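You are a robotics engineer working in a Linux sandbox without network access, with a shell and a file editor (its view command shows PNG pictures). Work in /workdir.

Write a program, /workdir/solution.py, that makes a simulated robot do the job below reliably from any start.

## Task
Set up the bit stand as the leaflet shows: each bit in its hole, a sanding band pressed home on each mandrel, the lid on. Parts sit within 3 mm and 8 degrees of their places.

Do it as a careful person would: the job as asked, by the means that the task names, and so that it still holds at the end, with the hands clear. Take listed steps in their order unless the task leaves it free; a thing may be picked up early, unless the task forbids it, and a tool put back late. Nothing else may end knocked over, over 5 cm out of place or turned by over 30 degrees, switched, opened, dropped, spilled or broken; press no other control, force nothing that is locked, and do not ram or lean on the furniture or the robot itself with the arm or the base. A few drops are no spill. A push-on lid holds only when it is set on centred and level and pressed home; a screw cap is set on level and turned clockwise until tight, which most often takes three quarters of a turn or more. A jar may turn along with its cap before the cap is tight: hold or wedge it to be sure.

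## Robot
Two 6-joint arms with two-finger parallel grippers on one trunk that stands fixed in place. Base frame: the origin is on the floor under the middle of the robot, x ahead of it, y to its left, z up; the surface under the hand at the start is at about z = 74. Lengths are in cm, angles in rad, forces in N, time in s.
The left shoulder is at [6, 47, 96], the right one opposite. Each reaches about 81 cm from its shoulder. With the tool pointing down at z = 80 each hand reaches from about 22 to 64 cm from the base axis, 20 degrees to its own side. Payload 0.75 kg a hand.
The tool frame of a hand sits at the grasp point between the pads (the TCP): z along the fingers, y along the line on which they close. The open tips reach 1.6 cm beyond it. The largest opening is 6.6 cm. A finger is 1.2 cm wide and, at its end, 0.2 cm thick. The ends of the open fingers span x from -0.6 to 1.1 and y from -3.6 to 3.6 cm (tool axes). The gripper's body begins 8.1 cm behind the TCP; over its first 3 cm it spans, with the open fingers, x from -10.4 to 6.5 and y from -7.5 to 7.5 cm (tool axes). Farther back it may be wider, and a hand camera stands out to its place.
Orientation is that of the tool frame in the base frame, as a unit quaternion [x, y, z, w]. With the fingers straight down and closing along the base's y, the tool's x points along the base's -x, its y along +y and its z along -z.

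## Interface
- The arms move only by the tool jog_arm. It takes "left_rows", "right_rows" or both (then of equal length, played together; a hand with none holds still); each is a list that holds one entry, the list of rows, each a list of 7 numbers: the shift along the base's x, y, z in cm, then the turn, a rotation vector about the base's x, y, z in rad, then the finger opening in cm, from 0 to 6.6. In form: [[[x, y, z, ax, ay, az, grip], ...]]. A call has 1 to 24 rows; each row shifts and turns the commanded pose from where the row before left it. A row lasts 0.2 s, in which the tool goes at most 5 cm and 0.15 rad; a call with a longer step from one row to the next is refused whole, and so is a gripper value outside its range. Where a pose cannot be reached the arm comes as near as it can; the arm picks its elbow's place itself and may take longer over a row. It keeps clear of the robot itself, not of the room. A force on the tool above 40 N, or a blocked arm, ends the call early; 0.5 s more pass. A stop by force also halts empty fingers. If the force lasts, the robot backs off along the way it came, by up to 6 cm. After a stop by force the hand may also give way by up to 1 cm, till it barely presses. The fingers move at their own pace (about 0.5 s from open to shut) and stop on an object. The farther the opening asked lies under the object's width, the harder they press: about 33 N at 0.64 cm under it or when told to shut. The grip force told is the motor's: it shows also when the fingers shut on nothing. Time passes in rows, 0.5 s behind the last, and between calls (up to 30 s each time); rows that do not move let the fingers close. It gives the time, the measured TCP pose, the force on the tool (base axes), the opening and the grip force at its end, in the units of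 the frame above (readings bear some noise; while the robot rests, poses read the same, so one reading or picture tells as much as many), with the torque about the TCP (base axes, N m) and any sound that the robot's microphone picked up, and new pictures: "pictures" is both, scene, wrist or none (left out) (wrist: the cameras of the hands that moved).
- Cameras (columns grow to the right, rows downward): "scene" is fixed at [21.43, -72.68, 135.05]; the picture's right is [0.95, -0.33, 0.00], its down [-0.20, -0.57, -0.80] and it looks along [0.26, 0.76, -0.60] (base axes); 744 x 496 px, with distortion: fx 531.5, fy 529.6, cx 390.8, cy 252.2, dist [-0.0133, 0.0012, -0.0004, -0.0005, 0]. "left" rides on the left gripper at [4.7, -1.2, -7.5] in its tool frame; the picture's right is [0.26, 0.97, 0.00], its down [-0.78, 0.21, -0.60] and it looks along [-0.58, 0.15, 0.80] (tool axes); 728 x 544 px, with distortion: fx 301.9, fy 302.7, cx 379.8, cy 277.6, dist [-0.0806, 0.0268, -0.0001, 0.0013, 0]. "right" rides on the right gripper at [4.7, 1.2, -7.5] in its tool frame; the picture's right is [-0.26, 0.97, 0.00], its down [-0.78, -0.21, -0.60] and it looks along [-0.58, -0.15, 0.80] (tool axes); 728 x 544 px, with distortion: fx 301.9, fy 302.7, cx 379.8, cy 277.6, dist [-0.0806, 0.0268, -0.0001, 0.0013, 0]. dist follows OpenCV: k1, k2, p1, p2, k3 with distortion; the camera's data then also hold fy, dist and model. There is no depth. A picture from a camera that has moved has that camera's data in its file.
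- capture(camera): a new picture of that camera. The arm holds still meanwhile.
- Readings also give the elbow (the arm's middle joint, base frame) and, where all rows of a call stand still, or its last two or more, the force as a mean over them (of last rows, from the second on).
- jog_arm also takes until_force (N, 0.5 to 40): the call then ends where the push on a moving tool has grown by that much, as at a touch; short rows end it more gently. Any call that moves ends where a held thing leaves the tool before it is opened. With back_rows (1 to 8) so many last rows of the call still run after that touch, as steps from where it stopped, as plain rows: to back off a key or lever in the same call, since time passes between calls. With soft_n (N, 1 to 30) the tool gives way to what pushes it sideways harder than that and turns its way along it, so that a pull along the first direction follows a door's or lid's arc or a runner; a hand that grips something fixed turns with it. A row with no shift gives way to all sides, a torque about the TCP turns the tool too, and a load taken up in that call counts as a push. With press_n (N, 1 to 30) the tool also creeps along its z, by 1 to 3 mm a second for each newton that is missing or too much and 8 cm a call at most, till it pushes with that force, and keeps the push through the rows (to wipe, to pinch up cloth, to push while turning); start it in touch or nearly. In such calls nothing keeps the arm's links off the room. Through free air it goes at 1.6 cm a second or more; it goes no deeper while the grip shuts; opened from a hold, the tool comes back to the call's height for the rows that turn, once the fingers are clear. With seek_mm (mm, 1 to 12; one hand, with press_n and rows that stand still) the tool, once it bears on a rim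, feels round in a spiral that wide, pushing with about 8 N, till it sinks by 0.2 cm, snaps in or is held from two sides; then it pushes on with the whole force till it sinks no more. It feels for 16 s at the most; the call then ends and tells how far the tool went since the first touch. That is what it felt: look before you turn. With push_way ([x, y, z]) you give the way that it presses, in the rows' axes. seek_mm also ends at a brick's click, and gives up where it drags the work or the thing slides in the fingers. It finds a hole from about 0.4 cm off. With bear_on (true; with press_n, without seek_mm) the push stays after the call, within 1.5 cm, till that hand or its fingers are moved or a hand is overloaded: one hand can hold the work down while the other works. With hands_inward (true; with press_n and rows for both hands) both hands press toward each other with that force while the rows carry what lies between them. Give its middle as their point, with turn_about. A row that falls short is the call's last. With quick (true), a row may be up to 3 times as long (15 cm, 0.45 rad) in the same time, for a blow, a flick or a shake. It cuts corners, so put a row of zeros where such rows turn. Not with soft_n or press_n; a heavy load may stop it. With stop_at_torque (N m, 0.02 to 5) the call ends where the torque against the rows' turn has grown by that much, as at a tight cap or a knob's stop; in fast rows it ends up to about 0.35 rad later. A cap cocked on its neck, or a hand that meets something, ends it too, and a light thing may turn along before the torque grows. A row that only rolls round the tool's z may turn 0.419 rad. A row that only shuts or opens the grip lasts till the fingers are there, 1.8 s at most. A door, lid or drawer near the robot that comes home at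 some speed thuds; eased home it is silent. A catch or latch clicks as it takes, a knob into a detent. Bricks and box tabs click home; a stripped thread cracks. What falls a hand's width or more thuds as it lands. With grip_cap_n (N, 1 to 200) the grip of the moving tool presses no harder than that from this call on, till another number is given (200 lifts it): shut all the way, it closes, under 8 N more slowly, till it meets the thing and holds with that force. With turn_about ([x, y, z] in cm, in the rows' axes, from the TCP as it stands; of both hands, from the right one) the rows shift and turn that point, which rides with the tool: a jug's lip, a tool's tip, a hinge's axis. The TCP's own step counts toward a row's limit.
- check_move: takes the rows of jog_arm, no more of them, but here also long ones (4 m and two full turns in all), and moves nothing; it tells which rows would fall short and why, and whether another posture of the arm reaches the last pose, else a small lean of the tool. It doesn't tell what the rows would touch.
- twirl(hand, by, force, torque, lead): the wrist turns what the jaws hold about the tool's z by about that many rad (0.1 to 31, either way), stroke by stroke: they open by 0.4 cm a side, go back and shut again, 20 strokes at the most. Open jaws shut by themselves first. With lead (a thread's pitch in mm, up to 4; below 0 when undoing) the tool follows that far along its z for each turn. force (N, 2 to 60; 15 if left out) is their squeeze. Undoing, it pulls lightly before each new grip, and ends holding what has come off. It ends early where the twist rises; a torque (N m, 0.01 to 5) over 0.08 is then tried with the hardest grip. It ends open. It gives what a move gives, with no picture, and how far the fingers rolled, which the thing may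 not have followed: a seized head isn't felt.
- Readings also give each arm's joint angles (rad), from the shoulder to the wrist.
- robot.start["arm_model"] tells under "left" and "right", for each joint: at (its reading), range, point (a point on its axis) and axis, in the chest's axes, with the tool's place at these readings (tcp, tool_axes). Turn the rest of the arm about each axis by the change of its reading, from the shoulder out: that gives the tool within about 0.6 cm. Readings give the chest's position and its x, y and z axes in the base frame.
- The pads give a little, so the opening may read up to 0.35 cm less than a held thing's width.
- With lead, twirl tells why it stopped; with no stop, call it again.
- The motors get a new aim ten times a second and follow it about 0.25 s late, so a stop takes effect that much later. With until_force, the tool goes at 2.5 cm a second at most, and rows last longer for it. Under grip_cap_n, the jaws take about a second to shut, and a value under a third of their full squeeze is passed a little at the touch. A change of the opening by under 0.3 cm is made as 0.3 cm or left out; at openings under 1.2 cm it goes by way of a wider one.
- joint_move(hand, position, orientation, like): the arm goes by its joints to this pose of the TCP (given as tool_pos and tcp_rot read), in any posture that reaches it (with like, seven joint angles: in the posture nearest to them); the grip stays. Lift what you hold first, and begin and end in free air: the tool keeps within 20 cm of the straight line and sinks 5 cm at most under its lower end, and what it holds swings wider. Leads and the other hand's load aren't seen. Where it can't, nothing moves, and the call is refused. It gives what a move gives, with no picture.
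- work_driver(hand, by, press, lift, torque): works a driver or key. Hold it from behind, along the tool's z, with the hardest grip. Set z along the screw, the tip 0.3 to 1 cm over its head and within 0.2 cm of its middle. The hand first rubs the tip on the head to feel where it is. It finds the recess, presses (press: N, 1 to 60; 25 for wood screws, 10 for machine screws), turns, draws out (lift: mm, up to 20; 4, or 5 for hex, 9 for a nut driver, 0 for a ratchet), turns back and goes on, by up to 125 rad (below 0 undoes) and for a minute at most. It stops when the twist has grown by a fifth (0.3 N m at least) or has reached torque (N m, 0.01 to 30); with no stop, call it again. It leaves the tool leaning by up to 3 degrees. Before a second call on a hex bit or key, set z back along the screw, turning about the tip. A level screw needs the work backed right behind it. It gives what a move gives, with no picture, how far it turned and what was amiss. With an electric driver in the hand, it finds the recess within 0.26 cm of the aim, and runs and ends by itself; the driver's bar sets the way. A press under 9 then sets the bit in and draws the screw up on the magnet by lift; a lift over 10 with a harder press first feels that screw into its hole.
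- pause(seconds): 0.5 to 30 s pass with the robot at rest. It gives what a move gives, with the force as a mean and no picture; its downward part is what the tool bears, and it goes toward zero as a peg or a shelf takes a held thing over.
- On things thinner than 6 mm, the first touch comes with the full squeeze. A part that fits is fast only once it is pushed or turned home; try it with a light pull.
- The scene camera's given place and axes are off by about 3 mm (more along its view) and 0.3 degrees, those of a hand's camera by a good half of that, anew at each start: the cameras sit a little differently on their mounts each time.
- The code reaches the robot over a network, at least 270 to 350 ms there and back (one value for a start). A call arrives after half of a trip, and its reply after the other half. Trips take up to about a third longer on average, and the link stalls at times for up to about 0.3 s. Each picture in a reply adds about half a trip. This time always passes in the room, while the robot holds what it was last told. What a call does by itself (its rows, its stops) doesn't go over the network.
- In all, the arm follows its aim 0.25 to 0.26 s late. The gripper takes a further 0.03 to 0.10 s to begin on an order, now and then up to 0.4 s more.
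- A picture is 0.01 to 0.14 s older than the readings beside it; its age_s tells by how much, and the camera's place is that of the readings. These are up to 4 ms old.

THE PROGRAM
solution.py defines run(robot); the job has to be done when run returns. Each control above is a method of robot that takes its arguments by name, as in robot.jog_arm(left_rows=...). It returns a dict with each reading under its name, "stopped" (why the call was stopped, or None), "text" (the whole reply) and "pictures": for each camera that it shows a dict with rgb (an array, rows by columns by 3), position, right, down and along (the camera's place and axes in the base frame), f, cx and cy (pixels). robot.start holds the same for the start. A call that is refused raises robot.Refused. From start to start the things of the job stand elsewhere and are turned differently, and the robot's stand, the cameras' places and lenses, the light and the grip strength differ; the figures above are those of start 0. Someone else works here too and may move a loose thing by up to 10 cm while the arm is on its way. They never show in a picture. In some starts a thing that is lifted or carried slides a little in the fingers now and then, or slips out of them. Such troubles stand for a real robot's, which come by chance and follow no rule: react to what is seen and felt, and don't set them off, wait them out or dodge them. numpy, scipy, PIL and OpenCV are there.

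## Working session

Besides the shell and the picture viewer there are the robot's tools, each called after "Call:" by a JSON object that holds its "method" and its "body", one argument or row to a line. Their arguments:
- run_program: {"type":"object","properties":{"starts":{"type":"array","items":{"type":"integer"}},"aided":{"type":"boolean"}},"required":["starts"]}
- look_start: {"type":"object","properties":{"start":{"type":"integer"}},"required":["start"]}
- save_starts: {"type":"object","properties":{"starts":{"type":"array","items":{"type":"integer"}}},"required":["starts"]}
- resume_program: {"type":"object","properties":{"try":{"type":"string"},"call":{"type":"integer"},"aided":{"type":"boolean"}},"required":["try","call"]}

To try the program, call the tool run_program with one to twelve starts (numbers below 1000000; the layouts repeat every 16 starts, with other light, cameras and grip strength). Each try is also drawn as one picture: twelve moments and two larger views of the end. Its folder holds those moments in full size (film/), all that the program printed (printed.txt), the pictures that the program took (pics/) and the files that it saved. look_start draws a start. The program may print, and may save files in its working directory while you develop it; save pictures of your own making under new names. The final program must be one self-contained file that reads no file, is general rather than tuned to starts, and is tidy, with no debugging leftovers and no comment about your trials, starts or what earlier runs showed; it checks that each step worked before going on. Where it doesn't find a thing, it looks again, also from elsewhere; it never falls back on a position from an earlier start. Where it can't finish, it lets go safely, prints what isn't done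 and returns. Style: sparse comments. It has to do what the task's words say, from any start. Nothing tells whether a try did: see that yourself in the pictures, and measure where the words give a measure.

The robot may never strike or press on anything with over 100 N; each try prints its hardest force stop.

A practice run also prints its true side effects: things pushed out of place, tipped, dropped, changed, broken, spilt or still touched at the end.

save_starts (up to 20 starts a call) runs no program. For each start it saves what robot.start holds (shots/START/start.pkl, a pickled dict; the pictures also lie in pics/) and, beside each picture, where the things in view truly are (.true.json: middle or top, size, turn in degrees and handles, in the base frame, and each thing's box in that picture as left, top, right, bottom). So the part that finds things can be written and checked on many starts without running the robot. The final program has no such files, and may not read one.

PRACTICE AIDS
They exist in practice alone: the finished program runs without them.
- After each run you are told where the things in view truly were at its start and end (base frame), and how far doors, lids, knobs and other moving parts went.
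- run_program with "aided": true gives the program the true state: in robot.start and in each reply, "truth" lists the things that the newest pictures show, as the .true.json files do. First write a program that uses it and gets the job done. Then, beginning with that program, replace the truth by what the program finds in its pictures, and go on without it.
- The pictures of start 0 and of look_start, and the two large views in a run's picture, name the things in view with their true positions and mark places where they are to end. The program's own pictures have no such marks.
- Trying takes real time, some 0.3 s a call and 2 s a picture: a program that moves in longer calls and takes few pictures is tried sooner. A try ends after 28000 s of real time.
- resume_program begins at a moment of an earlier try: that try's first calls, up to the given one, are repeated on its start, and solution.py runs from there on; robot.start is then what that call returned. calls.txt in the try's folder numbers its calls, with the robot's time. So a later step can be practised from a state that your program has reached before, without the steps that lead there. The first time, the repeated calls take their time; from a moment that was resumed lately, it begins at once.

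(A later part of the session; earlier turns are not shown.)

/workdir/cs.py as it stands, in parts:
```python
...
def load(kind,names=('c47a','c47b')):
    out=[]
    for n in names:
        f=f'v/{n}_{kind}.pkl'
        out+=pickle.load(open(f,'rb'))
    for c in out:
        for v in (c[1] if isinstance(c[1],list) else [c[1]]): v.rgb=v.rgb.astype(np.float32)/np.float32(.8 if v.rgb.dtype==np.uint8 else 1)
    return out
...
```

```bash
cd /workdir && cat src/h_handling.py
```

```text
# ---------------------------------------------------------------- picking and placing

GRIP_HEIGHT = {'mandrel': 3.1, 'flame': 3.1, 'carbide': 3.15, 'polisher': 2.9, 'brush': 3.5, 'band': 0.75, 'lid': 5.15}
GIRTH = {'mandrel': 0.36, 'flame': 0.34, 'carbide': 0.4, 'polisher': 0.55, 'brush': 0.55, 'band': 0.62, 'lid': 1.4}
STAGES = [(x, y) for x in (33, 37, 41, 45) for y in range(-32, 33, 4)]
CORNERS = np.array([[0.85, 0, 1.58], [-0.14, 0, 1.53]])
HEELS = {False: (np.array([1.02, 0, 0.7]), 0.193), True: (np.array([-0.45, 0, 0.68]), 0.35)}


def foot_first(thing, t, R):
    """A held thing's frame in the tool's axes. Until a band has been tried, either end can be its foot."""
    if not thing.keyed and R[2, 2] > 0:
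        return t + BAND_LENGTH * R[:, 2], R @ np.diag([1.0, -1, -1])
    return t, R


class Grasp:
    """A tool orientation, and a point on the thing's axis that a point of the tool is to meet."""

    def __init__(self, arm, thing, R, height, on_tool, opening, cost, skew=0.0):
        self.arm, self.thing, self.opening, self.cost, self.skew = arm, thing, opening, cost, skew
        self.height, self.on_tool = height, np.array(on_tool, float)
        self.planned, self.staged = (R, thing.yaw()), False

    def R(self):
        R, yaw = self.planned
        return R if self.thing.stands() else rz(wrap(self.thing.yaw() - yaw, np.pi)) @ R

    def point(self):
        return self.thing.at(self.height)

    def p(self):
        return self.point() - self.R() @ self.on_tool

    def in_hand(self):
        t, R = self.thing.pose()
        return foot_first(self.thing, (t - self.p()) @ self.R(), self.R().T @ R)


class Planner(Scene):
    def grasps(self, arm, thing):
        if thing.stands():
            inverted = thing.axis()[2] < 0
            height, best = (0.5, 0.8) if inverted else (GRIP_HEIGHT[thing.kind], 0.5)
            for turned, tilt in itertools.product(np.arange(-1.05, 1.06, 0.15), np.arange(0.2, 1.0, 0.08)):
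                yield Grasp(arm, thing, stance(arm.heading(thing.at(0)) + turned, tilt, inverted), height, [0.42 - 0.12 * inverted, 0, 1.55],
                            3.2 if thing.kind == 'lid' else 2.0, 0.2 * abs(turned) + 0.6 * abs(tilt - best))
            return
        for quarter, skew, tilt in itertools.product(range(4), (0, -0.35, 0.35), np.arange(0.06, 0.93, 0.06)):
            endwise = quarter % 2
            if skew and (endwise or not thing.colour):
                continue
            if thing.colour:
                height, level = BAND_LENGTH / 2, BAND_RADIUS
            else:
                height = LENGTH[thing.kind] / 2 if endwise else GRIP_HEIGHT[thing.kind] + 0.2
                level = REST[thing.kind][0] + REST[thing.kind][1] * height
            azimuth = thing.yaw() + quarter * np.pi / 2 + skew
            R = stance(azimuth, tilt)
            middle = rz(azimuth) @ [0.5 - 0.42 * tilt, 0, level - 0.03]
            for opening in (1.9, 1.4):
                yield Grasp(arm, thing, R, height, CORNERS[0] + middle @ R, opening + (LENGTH[thing.kind] - 0.76) * endwise,
                            (0.5 if thing.colour else 1.5) * endwise + 1.9 - opening + 0.3 * abs(tilt - 0.6) + 3 * abs(skew), skew)

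    def placings(self, arm, thing, t, R, goal, spare):
        """Hand poses that stand a thing, held at t and R, on a goal; each with its cost."""
        S = swing(R[:, 2], UP)
        straight = arm.heading(goal) - bearing(S[:, 2])
        turns = straight + np.arange(-0.9, 0.91, 0.15)
        if thing.kind == 'lid':
            turns = self.base.yaw() - bearing((S @ R)[:, 0]) + np.array([0, np.pi])
        for angle in turns if S[2, 2] < -0.5 - 0.12 * spare else ():
            tool = rz(angle) @ S
            ease = min(arm.ease(goal + h * UP - tool @ t, tool) for h in (0, 4))
            if ease > 0.4 * spare - 0.3:
                yield 1 - ease + 0.25 * abs(wrap(angle - straight)) + self.whim(), goal - tool @ t, tool

    def best_placing(self, arm, thing, t, R, goal, blocks, spare=0):
        """With spare, it leaves a margin for a hold that turns out otherwise than planned."""
        best = None
        for cost, p, tool in sorted(self.placings(arm, thing, t, R, goal, spare), key=lambda c: c[0]):
            if best and cost > best[0]:
                break
            room = self.room(p, tool, 1.6, blocks)
            cost += 2 * max(0.25 - room, 0)
            if room > 0.15 * spare - 0.15 and (best is None or cost < best[0]):
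                best = cost, p, tool
        return best

    def feasible(self, thing, arms):
        """The grasps that are in reach and have room, cheapest first."""
        blocks = self.blocks([thing, thing.carrier] if thing.on('mandrel') else [thing])
        options = [(g.cost + 1 - ease + self.whim(), g) for arm in arms for g in self.grasps(arm, thing)
                   for ease in [min(arm.ease(g.p() + h * UP, g.R()) for h in (0, 4))] if ease > 0]
        return ((cost, g) for cost, g in sorted(options, key=lambda c: c[0]) if self.room(g.p(), g.R(), g.opening, blocks) > 0)

    def plan(self, thing, goal, without=()):
        """The cheapest grasp that one hand can both take and set down on the goal, with its cost."""
        blocks, best, known = self.blocks([thing, *without]), (np.inf, None), {}
        for cost, grasp in self.feasible(thing, self.arms):
            if cost > best[0]:
                break
            t, R = grasp.in_hand()
            key = grasp.arm, *np.round(R[:, 2] if thing.kind != 'lid' else R.ravel(), 2)
            if key not in known:
                known[key] = self.best_placing(grasp.arm, thing, t, R, goal, blocks, 1)
            if known[key] and cost + known[key][0] < best[0]:
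                best = cost + known[key][0], grasp
        return best

    def stagings(self, arm, thing, t, R, up):
        """Hand poses that lay a held thing on the bare table, easiest first; each with the thing as it then lies.
        up is the tool's direction that was up when it took the thing. Without it, the thing is stood on its foot."""
        axis = R[:, 2]
        S = swing(axis, UP)
        if up is not None and (thing.kind in HEADS or axis @ up < 0.7):
            S = swing(up - 0.3 * UP - (up - 0.3 * UP) @ axis * axis, UP)
        V = thing.shape(UP).V @ R.T + t
        height = TABLE - (np.vstack([V, CORNERS]) @ S[2]).min()
        blocks, options = self.blocks([thing]), []
        for spot, turned in itertools.product(STAGES, np.arange(-1.5, 1.6, 0.3)):
            tool = rz(arm.heading(np.r_[spot, 0]) + turned - bearing(S[:, 2])) @ S
            p = np.r_[spot - (tool @ t)[:2], height]
            ease = min(arm.ease(p + h * UP, tool) for h in (0, 4))
            if ease > 0.2:
                options.append((1 - ease + 0.1 * abs(turned) + 0.01 * norm(spot - thing.at(0)[:2]), p, tool))
        for _, p, tool in sorted(options, key=lambda c: c[0]):
            points = V[::2] @ tool.T + p
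            if self.gaps(points, blocks)[0].min() > 2.5 and points[:, 0].min() > NEAR and self.room(p, tool, 2.4, blocks) > 0:
                laid = copy.copy(thing)
                laid.put(p + tool @ t, tool @ R, None)
                yield p, tool, laid

    def best_staging(self, arm, thing, t, R, up, goal, without):
        """A staging from which the thing can well be brought to the goal, with its cost."""
        best = np.inf, None
        for p, tool, laid in itertools.islice(self.stagings(arm, thing, t, R, up), 0, 300, 3):
            cost = self.plan(laid, goal, [thing, *without])[0]
            if cost < best[0]:
                best = cost, (p, tool)
            if cost < 0.35:
                break
        return best

    def choose(self, thing, goal, without):
        """A grasp that leads to the goal, directly or by way of a staging."""
        cost, grasp = self.plan(thing, goal, without)
        if cost < 1.0:
            return grasp
        for _, other in itertools.islice(self.feasible(thing, self.arms), 0, 24, 4):
            if self.best_staging(other.arm, thing, *other.in_hand(), other.R()[2], goal, without)[0] < cost - 0.4:
                other.staged = True
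                return other
        if grasp is None:
            raise Trouble(f'no hand can get at the {thing}')
        return grasp


class Handler(Planner):
    def sight_before_grasp(self, grasp, first):
        arm, thing = grasp.arm, grasp.thing
        view = self.look(arm)[0]
        if thing.on('mandrel'):
            score = self.align(self.clear_of(view, thing), thing, 0.15)
        elif thing.sunk:
            if not self.register(view, thing.carrier, 14 * first, first):
                raise Trouble(f'the {thing.carrier} has moved')
            self.peer(view, arm)
            thing.plant(thing.carrier, thing.hole)
            shift, score = thing.offset(self.clear_of(view, thing), 0.1)
            thing.put(thing.at(0) + shift, thing.pose()[1], thing.carrier)
        elif thing.kind == 'lid':
            if first:
                seen = spot_knob(view, lambda middle: view.on_plane(middle, thing.at(KNOB_TOP - 0.6)[2])[0] - (KNOB_TOP - 0.6) * UP)
                if seen is None or norm(seen - thing.at(0)) > 2:
                    raise Trouble('the lid is not where it was')
                thing.put(seen, thing.pose()[1], None)
            t, score = fit_knob(view, thing.at(0), 0.15)
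            thing.put(t, thing.pose()[1], None)
        else:
            if first:
                seen = thing.colour and self.spot_band(view, thing.colour)
                if seen and norm(seen.middle() - thing.middle()) < 1.8:
                    thing.move_over(seen.middle())
                else:
                    thing.follow(view, 27)
                thing.trace(view, 0.15)
                self.align(view, thing, 0.4)
            thing.follow(view, 12)
            score = thing.trace(view, 0.15)[0]
        if score < (0.5 if thing.colour and not thing.stands() else 0.3):
            raise Trouble(f'the {thing} is not where it was')

    def settle(self, grasp):
        """Sets the open fingers down round a lying thing. The touch tells how high the hand truly is."""
        arm = grasp.arm
        for _ in range(4):
            if not arm.sink(grasp.on_tool, grasp.point() - 1.0 * UP, 4.0, step=0.2):
                arm.bias[2] += np.clip(grasp.point()[2] - arm.point(grasp.on_tool)[2], -0.25, 1)
            self.sight_before_grasp(grasp, False)
            miss = grasp.point() - arm.point(grasp.on_tool)
            if norm(miss) < 0.22:
                return
            arm.rise(1.2)
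        raise Trouble(f'the fingers do not get round the {grasp.thing}')

    def straddle(self, grasp):
        """Lowers the open fingers round a standing thing. One that stands in a hole must not be pushed aside as they shut."""
        arm, thing = grasp.arm, grasp.thing
        for k in range(4):
            arm.sink(grasp.on_tool, grasp.point(), step=0.2)
            if thing.sunk:
                self.sight_before_grasp(grasp, False)
            arm.centre(grasp.on_tool, grasp.point())
            if norm(grasp.point() - arm.point(grasp.on_tool)) < 0.22 + 0.04 * k:
                return
            arm.rise(1.4)
        raise Trouble(f'the fingers do not get round the {thing}')

    def approach(self, grasp):
        arm, thing = grasp.arm, grasp.thing
        arm.grip = grasp.opening
        self.travel(arm, grasp.p() + 4.5 * UP, grasp.R())
        self.sight_before_grasp(grasp, True)
        S = grasp.R() @ arm.pose()[1].T
        if norm(rotvec(S)) > 0.04:
            arm.swivel(S, grasp.on_tool)
            arm.rise(0)
        over = (thing.model()[1][:, 2].max() + 0.4 - grasp.point()[2] if thing.stands() else 1.1) * UP
        arm.sink(grasp.on_tool, grasp.point() + over, step=0.3)
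        self.sight_before_grasp(grasp, False)
        if thing.stands():
            self.straddle(grasp)
        else:
            self.settle(grasp)

    def pick(self, grasp):
        arm, thing = grasp.arm, grasp.thing
        self.approach(grasp)
        for force in (8, 8) if grasp.opening > 4 else (24,) if 0.5 < GIRTH[thing.kind] < 1 else (12, 12, 200):
            width = arm.set_grip(0, grip_cap_n=force)
        if width < GIRTH[thing.kind] or self.link.reply['stopped']:
            arm.set_grip(grasp.opening)
            arm.lift(3)
            raise Trouble(f'the fingers got no good hold of the {thing}')
        before = copy.copy(thing)
        thing.put(*thing.pose(), arm)
        if grasp.skew:
            S = swing(thing.R[:, 2], thing.R[:, 2] * [1, 0, 1])
            thing.t, thing.R = thing.t + grasp.height * (thing.R - S @ thing.R)[:, 2], S @ thing.R
        thing.t[1] -= (thing.t + thing.R[:, 2] * grasp.height)[1]
        thing.t, thing.R = foot_first(thing, thing.t, thing.R)
        thing.sunk, arm.held, arm.taken, arm.up, arm.setbacks = 0.0, thing, (thing.t, thing.R), arm.pose()[1][2], 0
        if self.loose.get(thing.name) is thing:
            del self.loose[thing.name]
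        self.draw_out(arm, before)

    def draw_out(self, arm, before):
        """Lifts what has just been grasped, and puts it back if its holder comes along."""
        thing, start = arm.held, arm.point(TIP)
        if before.on('mandrel'):
            self.watch(arm, before.carrier.at(FLANGE))
            arm.lift(1.05, 0.3)
            stuck = self.has_risen(before.carrier, self.other(arm), (arm.point(TIP) - start)[2], thing)
            if not stuck:
                arm.climb(start + 2.2 * UP, 0.3)
        else:
            arm.lift(*(0.8, 0.35) if before.sunk else (2.2,))
            stuck = before.sunk and not all(self.work_loose(arm, before.carrier, start + h * UP) for h in (0.8, 2.2))
        self.check_hold(arm)
        if stuck:
            arm.sink(TIP, start + 0.15 * UP)
            self.release(arm)
            vars(thing).update(vars(before))
            arm.lift(3)
            raise Trouble(f'the {before.carrier} came up with the {thing}')

    def work_loose(self, arm, holder, goal):
        """Draws a bit up to a goal, and rocks it while its holder hangs on. Tells whether the holder stayed down."""
        bias = arm.bias
        for k in range(4):
            if k:
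                arm.rock(arm.held.t + arm.held.R[:, 2])
            arm.climb(goal)
            down = self.register(self.look(arm)[0], holder, 24 * (k > 0)) and bias[2] - arm.bias[2] < 0.35
            arm.bias = bias
            self.check_hold(arm)
            if down:
                return True
        return False

    def has_risen(self, mandrel, watcher, height, band):
        view = self.look(watcher)[0]
        self.register(view, self.base, 12)
        view, scores = self.clear_of(view, mandrel).masked([band]), []
        for rise in (0, height / 2, height):
            probe = copy.copy(mandrel)
            probe.t, probe.sunk = probe.t + rise * UP, probe.sunk - rise
            scores.append(probe.refine([view], [0.02, 0.02, 0.01 + 0.15 * rise, 0.02, 0.02, 0], 0.8, reaches=(3, 2, 1.5)))
        return max(scores[1:]) > scores[0] + 0.05

    @staticmethod
    def check_hold(arm):
        if arm.width() < 0.15:
            raise Trouble(f'the {arm.held} has slipped out of the fingers')

    def release(self, arm):
        arm.set_grip(min(max(arm.width() + 1.1, 1.6), WIDE))
        arm.held = None

    def set_aside(self, arm, goal, without):
        thing = arm.held
        holds = (thing.t, thing.R, arm.up), (*arm.taken, arm.up), (thing.t, thing.R, None)
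        pose = (self.best_staging(arm, thing, *holds[0], goal, without)[1]
                or next((staging for hold in holds for staging in self.stagings(arm, thing, *hold)), ())[:2])
        if not pose:
            raise Trouble(f'there is no place to lay the {thing} down')
        p, R = pose
        self.travel(arm, p + 2 * UP, R)
        arm.sink(np.zeros(3), p - UP, 3.5, 0.25)
        thing.put(*thing.pose(), None)
        self.loose[thing.name] = thing
        self.release(arm)
        arm.lift(3)

    def watch(self, arm, point):
        """Brings the other hand's camera to where it sees, from the side, what a hand does at a point."""
        p, R = arm.pose()
        avoid = np.vstack([self.cloud(arm, p + h * UP, R) for h in (-3, 0, 3)])
        watcher, holes = self.other(arm), np.array([self.base.at(hole, DECK) for hole in BACK_ROW + FRONT_ROW])

        def merit(p, S, ray, distance):
            shown = (np.abs(watcher.lens.pix((holes - p) @ S) - [364, 130]) < [320, 110]).all(1).mean()
            return abs(ray @ R[:, 1]) + 0.6 * shown - 0.025 * distance - 3 * max(0.5 + ray[2], 0)

        self.vantage(watcher, point, merit, (19, 21, 23, 26, 30), avoid=avoid)

    @staticmethod
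    def measure_band(arm, views):
        """Finds by its colour how a held band has slid and turned between the fingers, then fits its outline."""
        band, (t, R), (p, S) = arm.held, arm.taken, arm.pose()
        slides = box(np.linspace(-0.8, 0.4, 13), [0], np.linspace(-0.6, 0.6, 9))
        middles, best = t + R[:, 2] * BAND_LENGTH / 2 + slides, []
        band.t, band.R = t, R
        for angle in np.linspace(-0.7, 0.7, 15):
            axes = np.tile(S @ ry(angle) @ R[:, 2], (len(slides), 1))
            merit = sum(colour_match(view, band, p + middles @ S.T, axes) for view in views) - 0.1 * norm(slides)
            best.append((merit.max() - 0.3 * abs(angle), middles[merit.argmax()], ry(angle) @ R))
        _, middle, band.R = max(best, key=lambda b: b[0])
        band.t = middle - band.R[:, 2] * BAND_LENGTH / 2
        return band.refine(views, [0.12, 0.03, 0.12, 0.03, 0.06, 0.03], BAND_LENGTH / 2, S, (4, 3, 2, 1.5, 1.5))

    @staticmethod
    def measure_bit(arm, views):
        """Fits a held bit where it last was, and from other guesses if it has slid."""
        thing, (t, R), fits = arm.held, arm.taken, []
        pivot = GRIP_HEIGHT[thing.kind]
        slides = [(t + pivot * R[:, 2] + (slid - pivot) * ry(angle) @ R[:, 2], ry(angle) @ R)
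                  for angle, slid in itertools.product((0, -0.2, 0.2, -0.45, 0.45), (0, -0.3, 0.3))]
        for thing.t, thing.R in [(thing.t, thing.R)] * 2 + slides:
            score = thing.refine(views, [0.15, 0.03, 0.15, 0.04, 0.1, 0.04], pivot, arm.pose()[1],
                                 (8, 6, 4, 3, 2, 1.5) if fits else (4, 3, 2, 1.5))
            turned = thing.R[:, 2] - R[:, 2]
            fits.append((score - 0.25 * norm(turned) - 0.15 * norm(thing.t - t + pivot * turned) - 0.04 * (len(fits) > 1),
                         score, thing.t, thing.R))
            if len(fits) > 1 and max(f[1] for f in fits) > 0.75:
                break
        _, thing.score, thing.t, thing.R = max(fits, key=lambda f: f[0])
        return thing.score

    def both_views(self, arm, search):
        """Views of the base from a hand that holds something and from the other. The first may show too little of it."""
        views = self.look(arm, self.other(arm))
        self.check_hold(arm)
        if not self.register(views[1], self.base, search):
            raise Trouble('the base is not where it was')
        self.register(views[0], self.base, search)
        return views

    def inspect(self, arm, search=0, mandrel=None):
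        """Measures the held thing, and a mandrel under it, against the base with both cameras."""
        thing, views = arm.held, self.both_views(arm, search)
        t, R = self.base.pose()
        for view in views:
            self.peer(view, arm)
            view.solids.append(ConvexHull(slab(7.15, 3.75, (0, DECK - 0.05)) @ R.T + t).equations)
        own, side = (self.clear_of(v, thing) for v in views)
        score = (self.measure_band if thing.colour else self.measure_bit)(arm, [own, side])
        if thing.colour and thing.exposure(side) > 0.3:
            score = min(score, copy.copy(thing).refine([side], np.zeros(6), 0, reaches=[1.5]))
        if score < 0.25:
            raise Trouble(f'the two cameras do not agree about the {thing}')
        if mandrel:
            mandrel.plant(self.base, mandrel.hole)
            views = [self.clear_of(v, mandrel).masked([thing]) for v in views]
            if mandrel.refine(views, [0.01, 0.01, 0.005, 0.015, 0.015, 0], 0.8, reaches=(3, 2, 1.5, 1.5)) < 0.5:
                mandrel.plant(self.base, mandrel.hole)
        return score

    def carry(self, arm, goal, over, without=()):
        """Takes the held thing to a height over its goal, and has the other hand watch."""
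        thing = arm.held
        _, p, R = self.best_placing(arm, thing, thing.t, thing.R, goal, self.blocks(without))
        self.travel(arm, p + over * UP, R)
        self.watch(arm, goal + (over - 1.5) * UP)

    def line_up(self, arm, goal, mandrel=None):
        """Brings the held thing upright over a goal, and measures it there."""
        thing = arm.held
        for _ in range(5):
            if thing.axis()[2] < np.cos(0.04):
                S = swing(thing.axis(), UP)
                R = S @ arm.pose()[1]
                if thing.axis()[2] < np.cos(0.3) or arm.ease(goal() - R @ thing.t, R) < -0.4:
                    raise Trouble(f'the {thing} has turned in the fingers')
                arm.swivel(S, thing.t)
                arm.rise(max(goal()[2] + 2.2 - thing.at(0)[2], 0))
            arm.sink(thing.t, goal() + 1.3 * UP)
            self.inspect(arm, 0, mandrel)
            if thing.axis()[2] > np.cos(0.05) and norm((thing.at(0) - goal())[:2]) < 0.35:
                return
            arm.rise(0.8)

    def insert(self, arm, hole):
        thing = arm.held
        mouth = lambda: self.base.at(hole, DECK)
        self.carry(arm, mouth() - 1.2 * UP, 3.7)
        self.inspect(arm, 12)
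        for k in range(6):
            self.line_up(arm, mouth)
            arm.sink(thing.t, mouth() + 0.25 * UP)
            if norm((thing.at(0) - mouth())[:2]) < 0.12 + 0.01 * k:
                arm.sink(thing.t, mouth() - 0.5 * UP)
                self.inspect(arm)
                off = thing.at(0) - mouth()
                if off[2] < -0.25 and norm(off[:2]) < 0.15:
                    break
            arm.rise(2.0)
        else:
            raise Trouble(f'the {thing} does not go into its hole')
        arm.sink(thing.t, mouth() - (BORE_DEPTH - 0.4) * UP, 8)
        self.release(arm)
        thing.plant(self.base, hole)
        arm.lift(2.0)

    def sleeve(self, arm, mandrel):
        band = arm.held
        top = lambda: mandrel.at(LENGTH['mandrel'])
        self.carry(arm, mandrel.at(FLANGE - 0.15), 3.9, [mandrel])
        self.inspect(arm, 12, mandrel)
        for _ in range(4):
            self.line_up(arm, top, mandrel)
            if arm.sink(band.t, top() - 0.55 * UP, 3.0, 0.12, 14):
                break
            arm.rise(2.0)
        else:
            raise Trouble(f'the {band} does not go onto its mandrel')
        arm.sink(band.t, top() - 1.0 * UP, 5.0)
        self.release(arm)
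        band.put(mandrel.at(FLANGE), mandrel.pose()[1], mandrel)
        arm.lift(2.5)

    def measure_lid(self, arm, search=0):
        """Measures the lid while it is high enough for its edges not to be taken for the base's."""
        lid, views = arm.held, self.both_views(arm, search)
        lid.score = lid.refine(views, [0.15, 0.15, 0.15, 0.04, 0.04, 0.04], GRIP_HEIGHT['lid'], reaches=(24, 16, 12, 8, 6, 4, 3, 2, 1.5))
        return lid.score

    def squaring(self, lid):
        """The turn that makes the lid level and square with the base."""
        S = swing(lid.axis(), UP)
        return rz(wrap(self.base.yaw() - bearing(S @ lid.pose()[1][:, 0]), np.pi)) @ S

    def cover(self, arm):
        lid = arm.held
        seat = lambda height=0.0: self.base.at(SEAT + height)
        self.carry(arm, seat(), 5.5)
        for k in range(8):
            self.measure_lid(arm, 12)
            for _ in range(3):
                if norm(rotvec(self.squaring(lid))) > 0.012:
                    arm.swivel(self.squaring(lid), lid.t)
                    arm.rise(seat(5.5)[2] - lid.at(0)[2])
            arm.sink(lid.t, seat(4.0), steer=lambda: self.squaring(lid))
            self.measure_lid(arm)
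            arm.sink(lid.t, seat(1.1), steer=lambda: self.squaring(lid))
            if arm.sink(lid.t, seat(0.35), 3.5, 0.12, 20, lambda: self.squaring(lid)):
                break
            arm.rise(4.5)
        else:
            raise Trouble('the lid does not go over the deck')
        arm.sink(lid.t, seat(-0.5), 4.0)
        arm.press(lid.t + GRIP_HEIGHT['lid'] * lid.R[:, 2], 12)
        self.release(arm)
        lid.put(seat(), self.base.pose()[1], self.base)
        arm.lift(3)

    def press_band(self, band):
        """Presses on a seated band with the flat of the shut fingers."""
        top, blocks, options = band.at(BAND_LENGTH), self.blocks([band, band.carrier]), []
        for arm, over, slope, turned in itertools.product(self.arms, HEELS, np.arange(0.2, 0.5, 0.04), np.arange(-1.2, 1.21, 0.15)):
            heel, taper = HEELS[over]
            R = stance(arm.heading(top) + turned, np.pi / 2 - slope - taper, over)
            ease = min(arm.ease(top + h * UP - R @ heel, R) for h in (0, 4))
            if ease > 0.2:
                options.append((4 * slope - ease + 0.2 * abs(turned) + 0.01 * norm(arm.point(TIP) - top) + 0.2 * over + self.whim(), arm, heel, R))
        for _, arm, heel, R in sorted(options, key=lambda c: c[0]):
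            if self.room(top - R @ heel, R, 0, blocks) > 0.3:
                break
        else:
            raise Trouble(f'there is no room to press the {band}')
        arm.grip = 0
        self.travel(arm, top + 3 * UP - R @ heel, R)
        for height in (1.2, -0.5):
            view = self.look(arm)[0]
            found, view = self.register(view, self.base, 12), self.clear_of(view, band)
            if not (self.align(view, band, 0.15) > 0.5 if band.exposure(view) > 0.4 else found):
                raise Trouble(f'the {band} is not where it was')
            arm.sink(heel, band.at(BAND_LENGTH) + height * UP, 3.0, 0.2)
        arm.press(heel, 21)
        miss = arm.point(heel) - band.at(BAND_LENGTH)
        arm.lift(3)
        if not self.link.snapped and (miss[2] < -0.6 or norm(miss[:2]) > 0.5):
            raise Trouble(f'the fingers slid off the {band}')
```

```bash
cd /workdir && cat src/i_job.py
```

```text
# ---------------------------------------------------------------- the job

PLAN = ([('mandrel', hole) for hole in BACK_ROW] + list(zip(BAND_ORDER, BACK_ROW)) + list(zip(BIT_ORDER, FRONT_ROW))
        + [('lid', None)])


class Job(Handler):
    def __init__(self, robot):
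        super().__init__(robot)
        self.done, self.checked, self.fast, self.wanted = {}, set(), set(), None

    def source(self, name):
        """The thing to work on next: a held or a loose one before one that stands in a holder."""
        free = [t for t in self.things if t.name == name and t not in self.done.values()]
        for thing in free:
            if thing.carrier in self.arms:
                return thing
        stock = sorted((t for t in free if t.sunk or t.on('mandrel')), key=lambda t: t.on('board'))
        return stock[0] if stock and name not in self.loose else self.study(name)

    def fetch(self, thing, goal, without=()):
        """Gets a thing into a hand that can set it on the goal, and gives that hand."""
        for _ in range(4):
            arm, staged = thing.carrier, False
            if arm not in self.arms:
                self.wanted = thing
                grasp = self.choose(thing, goal, without)
                self.pick(grasp)
                arm, staged = grasp.arm, grasp.staged
            if not staged and self.best_placing(arm, thing, thing.t, thing.R, goal, self.blocks(without)):
                return arm
            self.set_aside(arm, goal, without)
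            thing = self.source(thing.name)
        raise Trouble(f'no hand gets a fit hold of the {thing}')

    def shown(self, thing, view):
        """Whether a view shows a thing at its place on the stand."""
        view, probe = self.clear_of(view, thing), copy.copy(thing)
        if thing.kind == 'lid':
            t, score = fit_knob(view, thing.at(0), 0.15)
            return score > 0.55 and norm(np.cross(t - thing.at(0), unit(thing.at(KNOB_TOP) - view.o))) < 0.25
        sigma = [0.1, 0.1, 0.06, 0.03, 0.03, 0] if thing.colour else [0.02, 0.02, 0.02, 0.03, 0.03, 0]
        score = probe.refine([view], sigma, 0.8, reaches=(4, 3, 2, 1.5))
        if thing.exposure(view) < 0.4 or norm(probe.middle() - thing.middle()) > 0.35:
            return False
        if thing.colour:
            return score > 0.6 and tinted(view, thing.colour)[view.cover(*probe.model(), 0) > view.hidden].mean() > 0.35
        return score > 0.5

    def confirm(self, thing, holder=None):
        """Looks whether a thing is in its place on the stand or another holder: first as the hands are, then from elsewhere."""
        holder = holder or self.base
        point = thing.at(KNOB_TOP) if thing.kind == 'lid' else thing.middle()
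        free = sorted((arm for arm in self.arms if not arm.held), key=lambda arm: norm(point - arm.shoulder))
        near = [arm for arm in free if norm(arm.point(TIP) - point) < 22]
        if near and any(self.register(view, holder) and self.shown(thing, view) for view in self.look(*near)):
            return True
        for aside in (0.5, -0.5, 0):
            self.view_from(free[0], point, (19, 22, 26), aside, 1.0)
            view = self.look(free[0])[0]
            if not self.register(view, holder, 12):
                self.refind(holder, free[0])
            elif self.shown(thing, view):
                return True
        return False

    def mislay(self, thing):
        """Notes that a thing is not where it should be, and so lies about somewhere near."""
        self.done = {step: t for step, t in self.done.items() if t is not thing}
        thing.put(np.r_[thing.at(0)[:2], TABLE], ry(np.pi / 2) if thing.kind != 'lid' else rz(thing.yaw()), None)
        thing.sunk, thing.keyed = 0.0, thing.kind != 'band'
        self.loose[thing.name] = thing

    def expect(self, thing):
        if not self.confirm(thing):
            self.mislay(thing)
            raise Trouble(f'the {thing} is not in its place')

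    def find_standing(self, bit):
        """Looks whether a loose bit has dropped into an empty hole near it."""
        for holder, holes in ((self.base, BACK_ROW + FRONT_ROW), (self.board, SLOTS)):
            holes = [hole for hole in holes if norm(holder.at(hole, 0) - bit.at(0)) < 2.5
                     and not any(t.sunk and t.carrier is holder and t.hole == hole for t in self.things)]
            for hole in holes:
                lying = copy.copy(bit)
                bit.plant(holder, hole)
                if self.confirm(bit, holder):
                    del self.loose[bit.name]
                    return
                vars(bit).update(vars(lying))

    def put_bit(self, kind, hole):
        bit = self.source(kind)
        if not (bit.on('base') and bit.sunk and bit.hole == hole):
            arm = self.fetch(bit, self.base.at(hole, DECK - 1.2))
            bit = arm.held
            self.insert(arm, hole)
        return bit

    def put_band(self, colour, hole):
        mandrel = self.done['mandrel', hole]
        for _ in range(8):
            band = self.source(colour)
            if band.carrier is not mandrel or band.axis()[2] < 0:
                arm = self.fetch(band, mandrel.at(FLANGE - 0.15), [mandrel])
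                band = arm.held
                self.expect(mandrel)
                self.sleeve(arm, mandrel)
                if not self.confirm(band):
                    self.mislay(band)
                continue
            if not self.link.snapped and colour not in self.fast:
                self.press_band(band)
            if self.link.snapped or colour in self.fast:
                self.fast.add(colour)
                self.link.snapped = False
                return band
            band.flip()  # it only snaps on with one end first
            band.keyed = True
        raise Trouble(f'the {colour} band does not go home')

    def put_lid(self):
        arm = self.fetch(self.source('lid'), self.base.at(SEAT))
        lid = arm.held
        self.cover(arm)
        return lid

    def do(self, step):
        name, hole = step
        for arm in self.arms:
            if arm.held and (arm.held.name != name or arm.setbacks > 1 + (name in HEADS)):
                self.set_aside(arm, self.base.at(DECK + 1), [])
        self.done[step] = (self.put_lid() if name == 'lid' else self.put_band(name, hole) if name in BAND_ORDER
                           else self.put_bit(name, hole))

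    def advance(self):
        """Checks the last step's result, or all of them before the lid goes on, and does the next step."""
        step = next((step for step in PLAN if step not in self.done), None)
        for thing in self.done.values():
            if thing not in self.checked:
                self.expect(thing)
                self.checked.add(thing)
        if step:
            self.do(step)
            self.checked.discard(self.done[step])
            if len(self.done) == len(PLAN) - 1:
                self.checked -= {t for t in self.done.values() if t.kind != 'mandrel'}
        return step

    def recover(self):
        """Gets the hands clear, and finds out anew where the holders are."""
        for arm in self.arms:
            if arm.held and arm.width() < 0.15:
                self.mislay(arm.held)
                arm.held = None
            if arm.point(TIP)[2] < TABLE + 9:
                arm.lift(4)
            if arm.held:
                arm.setbacks += 1
                self.park(arm)
        free = [arm for arm in self.arms if not arm.held]
        if self.surveyed:
            self.refind(self.base, free[0])
            if self.left in free and any(t.on('board') or t.kind in HEADS and not t.sunk for t in self.things):
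                self.refind(self.board, self.left)
            if self.right in free and self.loose:
                with contextlib.suppress(Trouble):
                    self.refind(self.tray, self.right)
            for thing in self.things:
                doubtful = thing.on('mandrel') or thing.sunk and thing is self.wanted
                if doubtful and thing not in self.done.values() and not self.confirm(thing, thing.carrier if thing.sunk else None):
                    self.mislay(thing)
                if thing.kind in HEADS and self.loose.get(thing.name) is thing:
                    self.find_standing(thing)

    def attempt(self, action):
        for k in range(8):
            try:
                self.unrest = 0.08 * k
                if k:
                    self.recover()
                return action()
            except Trouble as trouble:
                print(f'Trying again: {trouble}.')
                last = trouble
        raise last

    def work(self):
        self.attempt(self.calibrate)
        self.attempt(self.survey)
        for _ in range(len(PLAN) + 8):
            if not self.attempt(self.advance):
                return

    def leave(self):
        """Sets down what is still held, and takes the hands away."""
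        for arm in self.arms:
            with contextlib.suppress(Trouble):
                if arm.point(TIP)[2] < TABLE + 9:
                    arm.lift(4)
                if arm.held and arm.width() > 0.15:
                    self.set_aside(arm, self.base.at(DECK), [])
        for arm in self.arms:
            with contextlib.suppress(Trouble):
                self.park(arm)


def run(robot):
    job = Job(robot)
    try:
        job.work()
    except Trouble as trouble:
        print(f'Stopping: {trouble}.')
    job.leave()
    undone = [name for name, hole in PLAN if job.done.get((name, hole)) not in job.checked]
    print(f'Not done: {", ".join(undone)}.' if undone else 'The bit stand is set up.')
```

```bash
cd /workdir && cat u1.py; grep -n -B3 -A3 STOP runs/053_start26/out.txt | cut -c1-200; ls runs/053_start26 | head -20; grep -n "40 N\|stopped" runs/053_start26/calls.txt | head; cat src/g_scene.py
```

```text
import pickle,sys,numpy as np
np.set_printoptions(precision=2,suppress=True,linewidth=200)
L=pickle.load(open(f'runs/{sys.argv[1]}/log.pkl','rb'))
a,b=int(sys.argv[2]),int(sys.argv[3]); side=sys.argv[4] if len(sys.argv)>4 else 'left'
for i in range(a,b):
    n,k,r,_=L[i]
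    rows=k.get(side+'_rows')
    if not rows: print(i,'other'); continue
    rows=np.array(rows[0])
    T=[(t['centre'],t['yaw'],t['tilt']) for t in r.get('truth',[]) if 'board' in t['name']] if k.get('pictures') else ''
    print(i,len(rows),rows[:,:3].sum(0),rows[:,3:6].sum(0),rows[-1,6],'|',r[side+'_tool_pos'],r[side+'_contact_force'],r[side+'_grip_width'],r.get('heard'),(r['stopped'] or '')[:30],T)
96-   sink True [-0.88  0.55 -0.92] push -0.1 calls 5
97-   offset mandrel [-0.37 -1.77  0.71] 0.58 #28
98-   centre [ 0.65 -0.5  -0.52] [ 0.65 -0.5  -0.52] 0
99:   STOP stopped in row 1 (left hand): the force on the tool passed its limit at 40 N (the readings are from after the stop); the commanded pose is now the measured one
100-   grip 0 {'grip_cap_n': 12} 0.56 1.0
101-   grip 0 {'grip_cap_n': 12} 0.5 14.1
102-   grip 0 {'grip_cap_n': 200} 0.46 33.2
calls.txt
d001_trace.jpg
d002_trace.jpg
d003_trace.jpg
d004_trace.jpg
d005_trace.jpg
d006_trace.jpg
d007_trace.jpg
d008_offset.jpg
d009_offset.jpg
d010_offset.jpg
d011_offset.jpg
d012_offset.jpg
d013_offset.jpg
d014_offset.jpg
d015_offset.jpg
d016_offset.jpg
d017_offset.jpg
d018_offset.jpg
d019_offset.jpg
# ---------------------------------------------------------------- looking and moving about

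SPOTS = [(364, 130), (220, 120), (510, 120)]
SEARCH = [(42, 8), (57, 10), (42, -6), (57, -6), (40, -22), (55, -22), (40, -38), (55, -38), (40, 24), (40, 40), (58, 24), (58, 42)]
PEDESTAL = [0, 0, 1, 0, 18.2, 70, 85]
UNSEEN = [50, 0, 1, 0, 16, 50, TABLE + 7]


class Scene:
    def __init__(self, robot):
        self.link = Link(robot)
        self.arms = self.left, self.right = Arm(self.link, 'left'), Arm(self.link, 'right')
        self.calibration = Calibration(self.arms)
        self.things = []
        self.base = self.board = self.tray = None
        self.loose, self.surveyed = {}, False
        self.dice, self.unrest = np.random.default_rng(0), 0.0

    def other(self, arm):
        return self.right if arm is self.left else self.left

    def whim(self):
        """A small random cost, so that what has failed is next tried in another way."""
        return self.unrest * self.dice.random()

    def blocks(self, without=()):
        fixed = [PEDESTAL] if self.surveyed else [PEDESTAL, UNSEEN]
        return np.array(fixed + [b for thing in self.things if thing not in without and thing.carrier not in self.arms
                                 for b in thing.blocks()])

    @staticmethod
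    def gaps(points, blocks):
        """Sideways and upward distances of points from blocks."""
        d = points[:, None, :2] - blocks[:, :2]
        x = np.abs(d[..., 0] * blocks[:, 2] + d[..., 1] * blocks[:, 3]) - blocks[:, 4]
        y = np.abs(d[..., 1] * blocks[:, 2] - d[..., 0] * blocks[:, 3]) - blocks[:, 5]
        side = np.hypot(np.maximum(x, 0), np.maximum(y, 0)) + np.minimum(np.maximum(x, y), 0)
        return side, points[:, None, 2] - blocks[:, 6]

    def margin(self, points):
        """How far points are from the leaflet, the shelf at the table's right end and the wall at its left."""
        right = self.tray.at(0)[1] - 28 if self.tray else -46
        left = self.board.at(0)[1] + 25 if self.board else 56
        x, y = points[..., 0], points[..., 1]
        return np.min([-beyond_wall(points), np.maximum(y - right, 38 - x), left - y], axis=0)

    def room(self, p, R, opening, blocks):
        """The room that a hand at a pose has to spare."""
        points, need = hand_cloud(round(opening, 1))
        points = points @ R.T + p
        room = np.minimum(points[:, 2] - TABLE + 0.3, self.margin(points)) - need
        low = points[:, 2] < TABLE + 12
        if low.any():
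            room[low] = np.minimum(room[low], np.maximum(*self.gaps(points[low], blocks)).min(1) - need[low])
        return room.min()

    @staticmethod
    def cloud(arm, p, R, opening=None):
        points = hand_cloud(round(arm.grip if opening is None else opening, 1))[0]
        if arm.held and opening is None:
            points = np.vstack([points, arm.held.shape(UP).V[::3] @ arm.held.R.T + arm.held.t])
        return points @ R.T + p

    def park(self, arm):
        self.travel(arm, np.array([27, -32 * arm.sign, 99.0]), stance(0.4 * arm.sign, 0.1), polite=False)

    def travel(self, arm, p, R, polite=True):
        """Goes up, across by the joints and down again to a pose, clear of the things and the other hand."""
        q0, q1 = arm.inverse(arm.aim_p, arm.aim_R), arm.command(p, R)
        end, end_R = arm.forward(q1)[:2]
        n = int(max(norm(end - arm.aim_p) / 2.5, np.abs(q1 - q0).max() / 0.09)) + 2
        shares = (1 - np.cos(np.pi * np.arange(n + 1) / n)) / 4 + np.arange(n + 1) / n / 2
        blocks, poses, heights = self.blocks(), [], []
        floor = TABLE + 4 * (norm((end - arm.aim_p)[:2]) > 4)
        other = self.other(arm)
        theirs = cKDTree(self.cloud(other, *other.pose()))
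        berth = min(3.0, theirs.query(self.cloud(arm, *arm.pose()))[0].min() - 1.0) if other.held else 4.5
        for share in shares:
            q = q0 + share * (q1 - q0)
            points = self.cloud(arm, *arm.forward(q + arm.offsets)[:2])
            side, over = self.gaps(points, blocks)
            lowest = min(np.where(side < 2, over, 99).min(initial=99), points[:, 2].min() - floor)
            via, via_R = arm.forward(q)[:2]
            rise = max(3.0 - lowest, 0, arm.aim_p[2] + share * (end[2] + 2.5 - arm.aim_p[2]) - via[2])
            via[0] -= max(0, beyond_wall(points + rise * UP).max())
            poses.append((via, via_R))
            heights.append(via[2] + rise)
            if polite and share > 0 and theirs.query(points[::2] + rise * UP)[0].min() < berth:
                if other.held:
                    raise Blocked(f'the {arm.side} hand cannot get past the other')
                self.park(other)
                return self.travel(arm, p, R, False)
        for k, (via, _) in enumerate(poses):
            via[2] = max(h - 0.7 * max(abs(j - k) - 1, 0) for j, h in enumerate(heights))
        steps = int((poses[-1][0][2] - end[2]) / 1.5) + 1
        down = [(poses[-1][0] + (end - poses[-1][0]) * k / steps, end_R) for k in range(steps + 1)]
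        arm.bias = np.zeros(3)
        stopped = arm.send(arm.rows_through(poses[:1] + poses + down))
        if stopped:
            raise Trouble(f'the {arm.side} arm was stopped on its way: {stopped}')
        at, at_R = arm.pose()
        if norm(at - p) > 2.2 or norm(rotvec(at_R @ R.T)) > 0.12:
            arm.aim_p, arm.aim_R = arm.aim_p + at - p, at_R @ R.T @ arm.aim_R
            if polite is None:
                raise Trouble(f'the {arm.side} arm does not get there')
            self.travel(arm, p, R, None)
        arm.tare()

    def look(self, *arms):
        """A view from each of these hands, with both hands masked out."""
        views = []
        for arm, picture in zip(arms, self.link.pictures(arms)):
            view = View(picture, *arm.camera(*arm.pose()), arm.gain)
            fingers, other = Shape(finger_pieces(arm.width())), self.other(arm)
            (p, R), hand = other.pose(), hand_shape(other.width())
            view.arm, view.fingers = arm, arm.lens.cover(fingers, fingers.V)
            view.hidden = view.cover(hand, hand.V @ R.T + p, 3, view.fingers.copy())
            views.append(view)
        return views

    @staticmethod
    def peer(view, arm):
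        """Lifts the mask over a hand, so that only what lies behind its fingers is hidden."""
        p, R = arm.pose()
        view.hidden = view.fingers * (view.arm is not arm)
        view.solids = [ConvexHull(V @ R.T + p).equations - [0, 0, 0, 0.02 if view.arm is arm else 0.05]
                       for V, _, _ in finger_pieces(arm.width())]

    def clear_of(self, view, thing):
        """The view with all that stands in front of a thing masked out."""
        if thing.kind in FOOTPRINT:
            return view.masked([t for t in self.things if t.kind not in FOOTPRINT])
        far = norm(thing.at(1) - view.o)
        return view.masked([t for t in self.things if t is not thing and t.kind not in FOOTPRINT
                            and norm(t.at(1) - view.o) < far])

    def register(self, view, thing, search=0, learn=False):
        """Corrects a view and its hand's position by a flat thing in it. Tells whether the thing was there."""
        count = len([s for s in self.calibration.sights if s.arm is view.arm])
        sigma = LOOSE if count < 4 else ROUGH if count < 8 else NUDGED if search else KNOWN
        sight = Sight(self.clear_of(view, thing), thing, search, sigma)
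        if not sight.good():
            return not search and self.register(view, thing, 12)
        if learn:
            self.calibration.add(view.arm, sight)
        t, R = thing.pose()
        view.R, view.o = R @ sight.R.T @ view.R, R @ sight.R.T @ (view.o - sight.t) + t
        arm = view.arm
        arm.bias = arm.bias + view.o + view.R @ arm.cam_R.T @ (TIP - arm.cam_p) - arm.point(TIP)
        return True

    @staticmethod
    def align(view, thing, sigma):
        """Corrects a view and its hand's position by a small thing in it. Gives the share of the outline that was found."""
        x, score = thing.offset(view, sigma)
        view.o, view.arm.bias = view.o - x, view.arm.bias - x
        return score

    def viewpoints(self, arm, target, distances, over=(False,)):
        """Reachable poses that show a point beside the fingers, each with its line of sight and distance."""
        for turned, tilt, flip in itertools.product(np.arange(-0.9, 0.91, 0.225), np.arange(0, 1.1, 0.15), over):
            R = stance(arm.heading(target) + turned, tilt, flip)
            for ray, distance in itertools.product(arm.lens.rays(SPOTS) @ R.T, distances):
                p = target - distance * ray - R @ arm.cam_p
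                if ray[2] < -0.35 and arm.ease(p, R) > 0.5:
                    yield p, R, ray, distance

    def vantage(self, arm, target, merit, distances=(22, 26), over=(False,), avoid=None):
        """Goes to the free viewpoint of most merit. The other hand stays, or will be, at the points to avoid."""
        blocks, theirs = self.blocks(), None if avoid is None else cKDTree(avoid)
        for p, R, ray, distance in sorted(self.viewpoints(arm, target, distances, over), key=lambda c: self.whim() - merit(*c)):
            if self.room(p, R, arm.grip, blocks) < 2:
                continue
            if theirs is None or (theirs.query(self.cloud(arm, p, R))[0].min() > 3.5
                                  and theirs.query(target - np.arange(3, distance)[:, None] * ray)[0].min() > 1.2):
                with contextlib.suppress(Blocked):
                    return self.travel(arm, p, R)
        raise Blocked(f'the {arm.side} hand finds no place to look from')

    def view_from(self, arm, target, distances, aside, slant):
        best = unit(rz(arm.heading(target) + aside) @ [slant, 0, -1])
        self.vantage(arm, target, lambda p, R, ray, distance: ray @ best - 0.002 * distance, distances)

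    def view_from_above(self, arm, target, distances=(24, 28), aside=0.0):
        self.view_from(arm, target, distances, aside, 0.4)
        return self.look(arm)[0]

    def identify(self, view, kind):
        """A sight of the base, the board or the tray, wherever it is in the view."""
        sights = [Sight(view, guess, 24, LOOSE) for guess in find_flat(view, kind)]
        if kind == 'base':
            sights = [s for s in sights if label_shown(view, s.t, s.R) > 0.08]
        if kind == 'tray':
            sights = [s for s in sights if pegs_shown(view, s.t, s.R) > 1]
        sights = [s for s in sights if s.good() and abs(s.t[2] - TABLE) < 3.5 and s.R[2, 2] > 0.98]
        return max(sights, key=lambda s: s.score, default=None)

    def find(self, kind, arm, places):
        """Looks for a flat thing at one place after another."""
        for k, place in enumerate(places):
            view = self.view_from_above(arm, np.array([*place, TABLE + 1.5]), (27, 32), 0.6 * (k % 3 - 1) * (k > 0))
            sight = self.identify(view.masked([a.held for a in self.arms if a.held]), kind)
            if sight:
                if getattr(self, kind) is None:
                    setattr(self, kind, sight.thing)
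                    self.things.append(sight.thing)
                thing = sight.thing = getattr(self, kind)
                if kind == 'board' and np.cos(thing.yaw() - bearing(sight.R[:, 0])) < 0:
                    sight.R = sight.R @ rz(np.pi)
                self.calibration.add(arm, sight)
                return thing
        raise Trouble(f'the {kind} is not to be seen')

    def refind(self, thing, arm):
        return self.find(thing.kind, arm, thing.at(0)[:2] + np.array([(0, 0), (-4, 8), (-4, -8), (4, 0), (-8, 0)]))

    def ground(self, view, uv, height):
        """Where a pixel's ray is at a height over whatever lies under it, and the flat thing there."""
        tops = [(block, flat) for flat in (self.base, self.board, self.tray) if flat
                for block in list(flat.blocks())[:1 if flat is self.tray else 2]]
        for block, flat in sorted(tops, key=lambda c: -c[0][6]):
            point = view.on_plane(uv, block[6] + height)
            if self.gaps(point, np.array([block]))[0] < 0:
                return point[0], flat
        return view.on_plane(uv, TABLE + height)[0], None

    def spot_band(self, view, colour):
        """The band of a colour, be it lying, standing or on a mandrel."""
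        guesses = {}
        for patch, middle in patches(view, colour):
            places = [(*self.ground(view, middle, BAND_LENGTH / 2 if axis[2] else BAND_RADIUS), axis)
                      for axis in [UP] + [rz(a)[:, 0] for a in np.arange(0, np.pi, np.pi / 12)]]
            for mandrel in (t for t in self.things if t.kind == 'mandrel' and t.on('base')):
                point = view.on_plane(middle, mandrel.at(FLANGE + BAND_LENGTH / 2)[2])[0]
                places += [(point, mandrel, UP)] * bool(norm(point - mandrel.at(FLANGE + BAND_LENGTH / 2)) < 0.7)
            for point, carrier, axis in places:
                if NEAR - 3 < point[0] < FAR + 3 and abs(point[1]) < SIDE and norm(point - view.o) < 50:
                    band = Thing('band', point - axis * BAND_LENGTH / 2, swing(UP, axis), carrier, colour)
                    guesses.setdefault((band.stands(), band.on('mandrel')), []).append((overlap(view, *band.model(view.o), patch), band))
        best = []
        for alike in guesses.values():
            share, band = max(alike, key=lambda g: g[0])
            if share > 0.35:
                band.score, depth = band.trace(view, 0.2, (4, 3, 2, 1.5, 1.5))
                best.append((band.score + share - 0.2 * abs(depth) - 0.1 * band.stands() + 0.2 * band.on('mandrel'), band))
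        return max(best, key=lambda f: f[0], default=(0, None))[1]

    def spot_bit(self, view, kind):
        lost = [t.middle() for t in self.things if t.kind == kind and not t.sunk]
        view, found = view.masked([t for t in self.things if t.kind not in FOOTPRINT and (t.sunk or t.kind != kind)]), []
        for pixel, yaw, mark in bit_marks(view, kind):
            point, flat = self.ground(view, pixel, 0.4)
            for way in (yaw, yaw + np.pi) if NEAR - 4 < point[0] < FAR and self.margin(point) > 0 else ():
                bit = lying_bit(kind, point - 0.4 * UP, way, flat)
                score, depth = bit.trace(view, 0.2, (4, 3, 2, 1.5, 1.5))
                bit.score = ((score + mark - 0.1 * abs(depth)) * min(bit.exposure(view) + 0.2, 1) + likeness(view, bit)
                             - (0.2 if self.margin(point) > 3.5 else 0.5))
                if bit.score > 0.55:
                    found.append((bit.score - 0.03 * min((norm(bit.middle() - p) for p in lost), default=0), bit))
        return max(found, key=lambda f: f[0], default=(0, None))[1]

    def spot_lid(self, view):
        def locate(middle):
            t, flat = self.ground(view, middle, KNOB_TOP - 0.6)
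            return np.r_[t[:2], TABLE + TRAY * (flat is self.tray)]

        t = spot_knob(view, locate)
        yaw, plainly = (0, 0) if t is None else lid_yaw(view, t)
        if plainly < 0.003:
            return None
        lid = Thing('lid', t, rz(yaw))
        lid.score = 1.0
        return lid

    def spot(self, view, name):
        return self.spot_lid(view) if name == 'lid' else self.spot_bit(view, name) if name in HEADS else self.spot_band(view, name)

    def nearest(self, point):
        return min(self.arms, key=lambda arm: norm(point - arm.shoulder))

    def search(self, names, first=(), barren=()):
        """Looks over the table until these loose things are all found, though not at the barren points."""
        for k, place in enumerate(list(first) + 2 * SEARCH):
            missing = [name for name in names if name not in self.loose]
            if not missing:
                return
            target = np.array([*place[:2], TABLE + 1])
            aside = 0.6 * (k >= len(first) + len(SEARCH)) * (-1) ** k
            try:
                view = self.view_from_above(self.nearest(target), target, (26, 30, 35), aside)
            except Blocked:
                continue
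            for name in missing:
                thing = self.spot(view, name)
                if thing and all(norm(thing.middle() - point) > 2 for point in barren):
                    self.loose[name] = thing
                    self.things.append(thing)
        missing = [name for name in names if name not in self.loose]
        if missing:
            raise Trouble(f'not to be seen: {", ".join(missing)}')

    def study(self, name):
        """Takes a close look at a loose thing, and searches for it if it is not there."""
        barren = []
        for k, aside in enumerate((0, 0.7, -0.7, 0.3, -0.3)):
            self.search([name])
            old = self.loose.pop(name)
            point = old.at(KNOB_TOP) if name == 'lid' else old.middle()
            thing = self.spot(self.view_from_above(self.nearest(point), point, (18, 21, 24, 28), aside), name)
            self.things.remove(old)
            if thing is None:
                barren += [point] * (k > 0 and name in HEADS)
                self.search([name], point[:2] + np.array([(0, 0), (-3, 7), (-3, -7), (-9, 0), (5, 0)]), barren)
                continue
            self.loose[name] = thing
            self.things.append(thing)
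            if old.keyed and not thing.keyed and abs(thing.axis() @ old.axis()) > 0.7:
                thing.keyed = True
                if thing.axis() @ old.axis() < 0:
                    thing.flip()
            if thing.score > 0.7 - 0.05 * k and norm(thing.middle() - old.middle()) < 5:
                if thing.on('mandrel'):
                    thing.put(thing.carrier.at(FLANGE), thing.carrier.pose()[1], thing.carrier)
                    del self.loose[name]
                return thing
        raise Trouble(f'the {name} is not to be seen well')

    def survey(self):
        self.find('tray', self.right, [(48, -24), (46, -14), (46, -34), (54, -24), (42, -24), (46, -6)])
        for arm, aside in ((self.right, -0.6), (self.left, 0), (self.left, -0.6)):
            with contextlib.suppress(Trouble):
                self.register(self.view_from_above(arm, self.tray.at(0), (22, 26, 30, 34), aside), self.tray, 24, True)
        self.find('board', self.left, [(51, 31), (48, 22), (48, 40), (44, 31), (56, 31)])
        views = []
        for aside in (0, -0.5, 0.5, 0.2):
            view = self.view_from_above(self.left, self.board.at(3), (22, 25), aside)
            views += [view] if self.register(view, self.board, 14, True) else []
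            kinds = name_bits(views, self.board)
            if kinds and len(views) > 1:
                break
        else:
            raise Trouble('the bits are not to be seen')
        for kind, slot in zip(kinds, SLOTS):
            self.things.append(Thing(kind, UP))
            self.things[-1].plant(self.board, slot)
        self.search(['lid'] + BAND_ORDER)
        self.surveyed = True

    def calibrate(self):
        """Looks at the base from unlike postures, so that each arm's offsets show."""
        self.park(self.right)
        self.find('base', self.left, [(50, 7), (48, 16), (48, -3), (54, 7), (40, 7)])
        self.refind(self.base, self.right)
        for arm, count in ((self.right, 3), (self.left, 7), (self.right, 4)):
            for _ in range(count):
                used = np.array([s.q + arm.offsets for s in self.calibration.sights if s.arm is arm])
                novelty = lambda p, R, ray, d: (norm((arm.inverse(p, R) - used) * [2, 1, 1, 1, 1, 0.4]).min()
                                                - 0.02 * d - 3 * max(ray[2] + 0.65, 0))
                self.vantage(arm, self.base.at(2), novelty, (19, 24) if len(used) > 2 else (25,), (False, True))
                if not self.register(self.look(arm)[0], self.base, 40 if len(used) < 4 else 16, True):
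                    self.refind(self.base, arm)
```

```bash
cd /workdir && cat > u13.py <<'E'
import pickle,sys
L=pickle.load(open(f'runs/{sys.argv[1]}/log.pkl','rb'))
print([ (i,(r['stopped'] or '')[:50]) for i,(n,k,r,_) in enumerate(L) if r.get('stopped')])
E
python u13.py 053_start26
```

```text
[(342, 'stopped in row 1 (left hand): the force on the too')]
```

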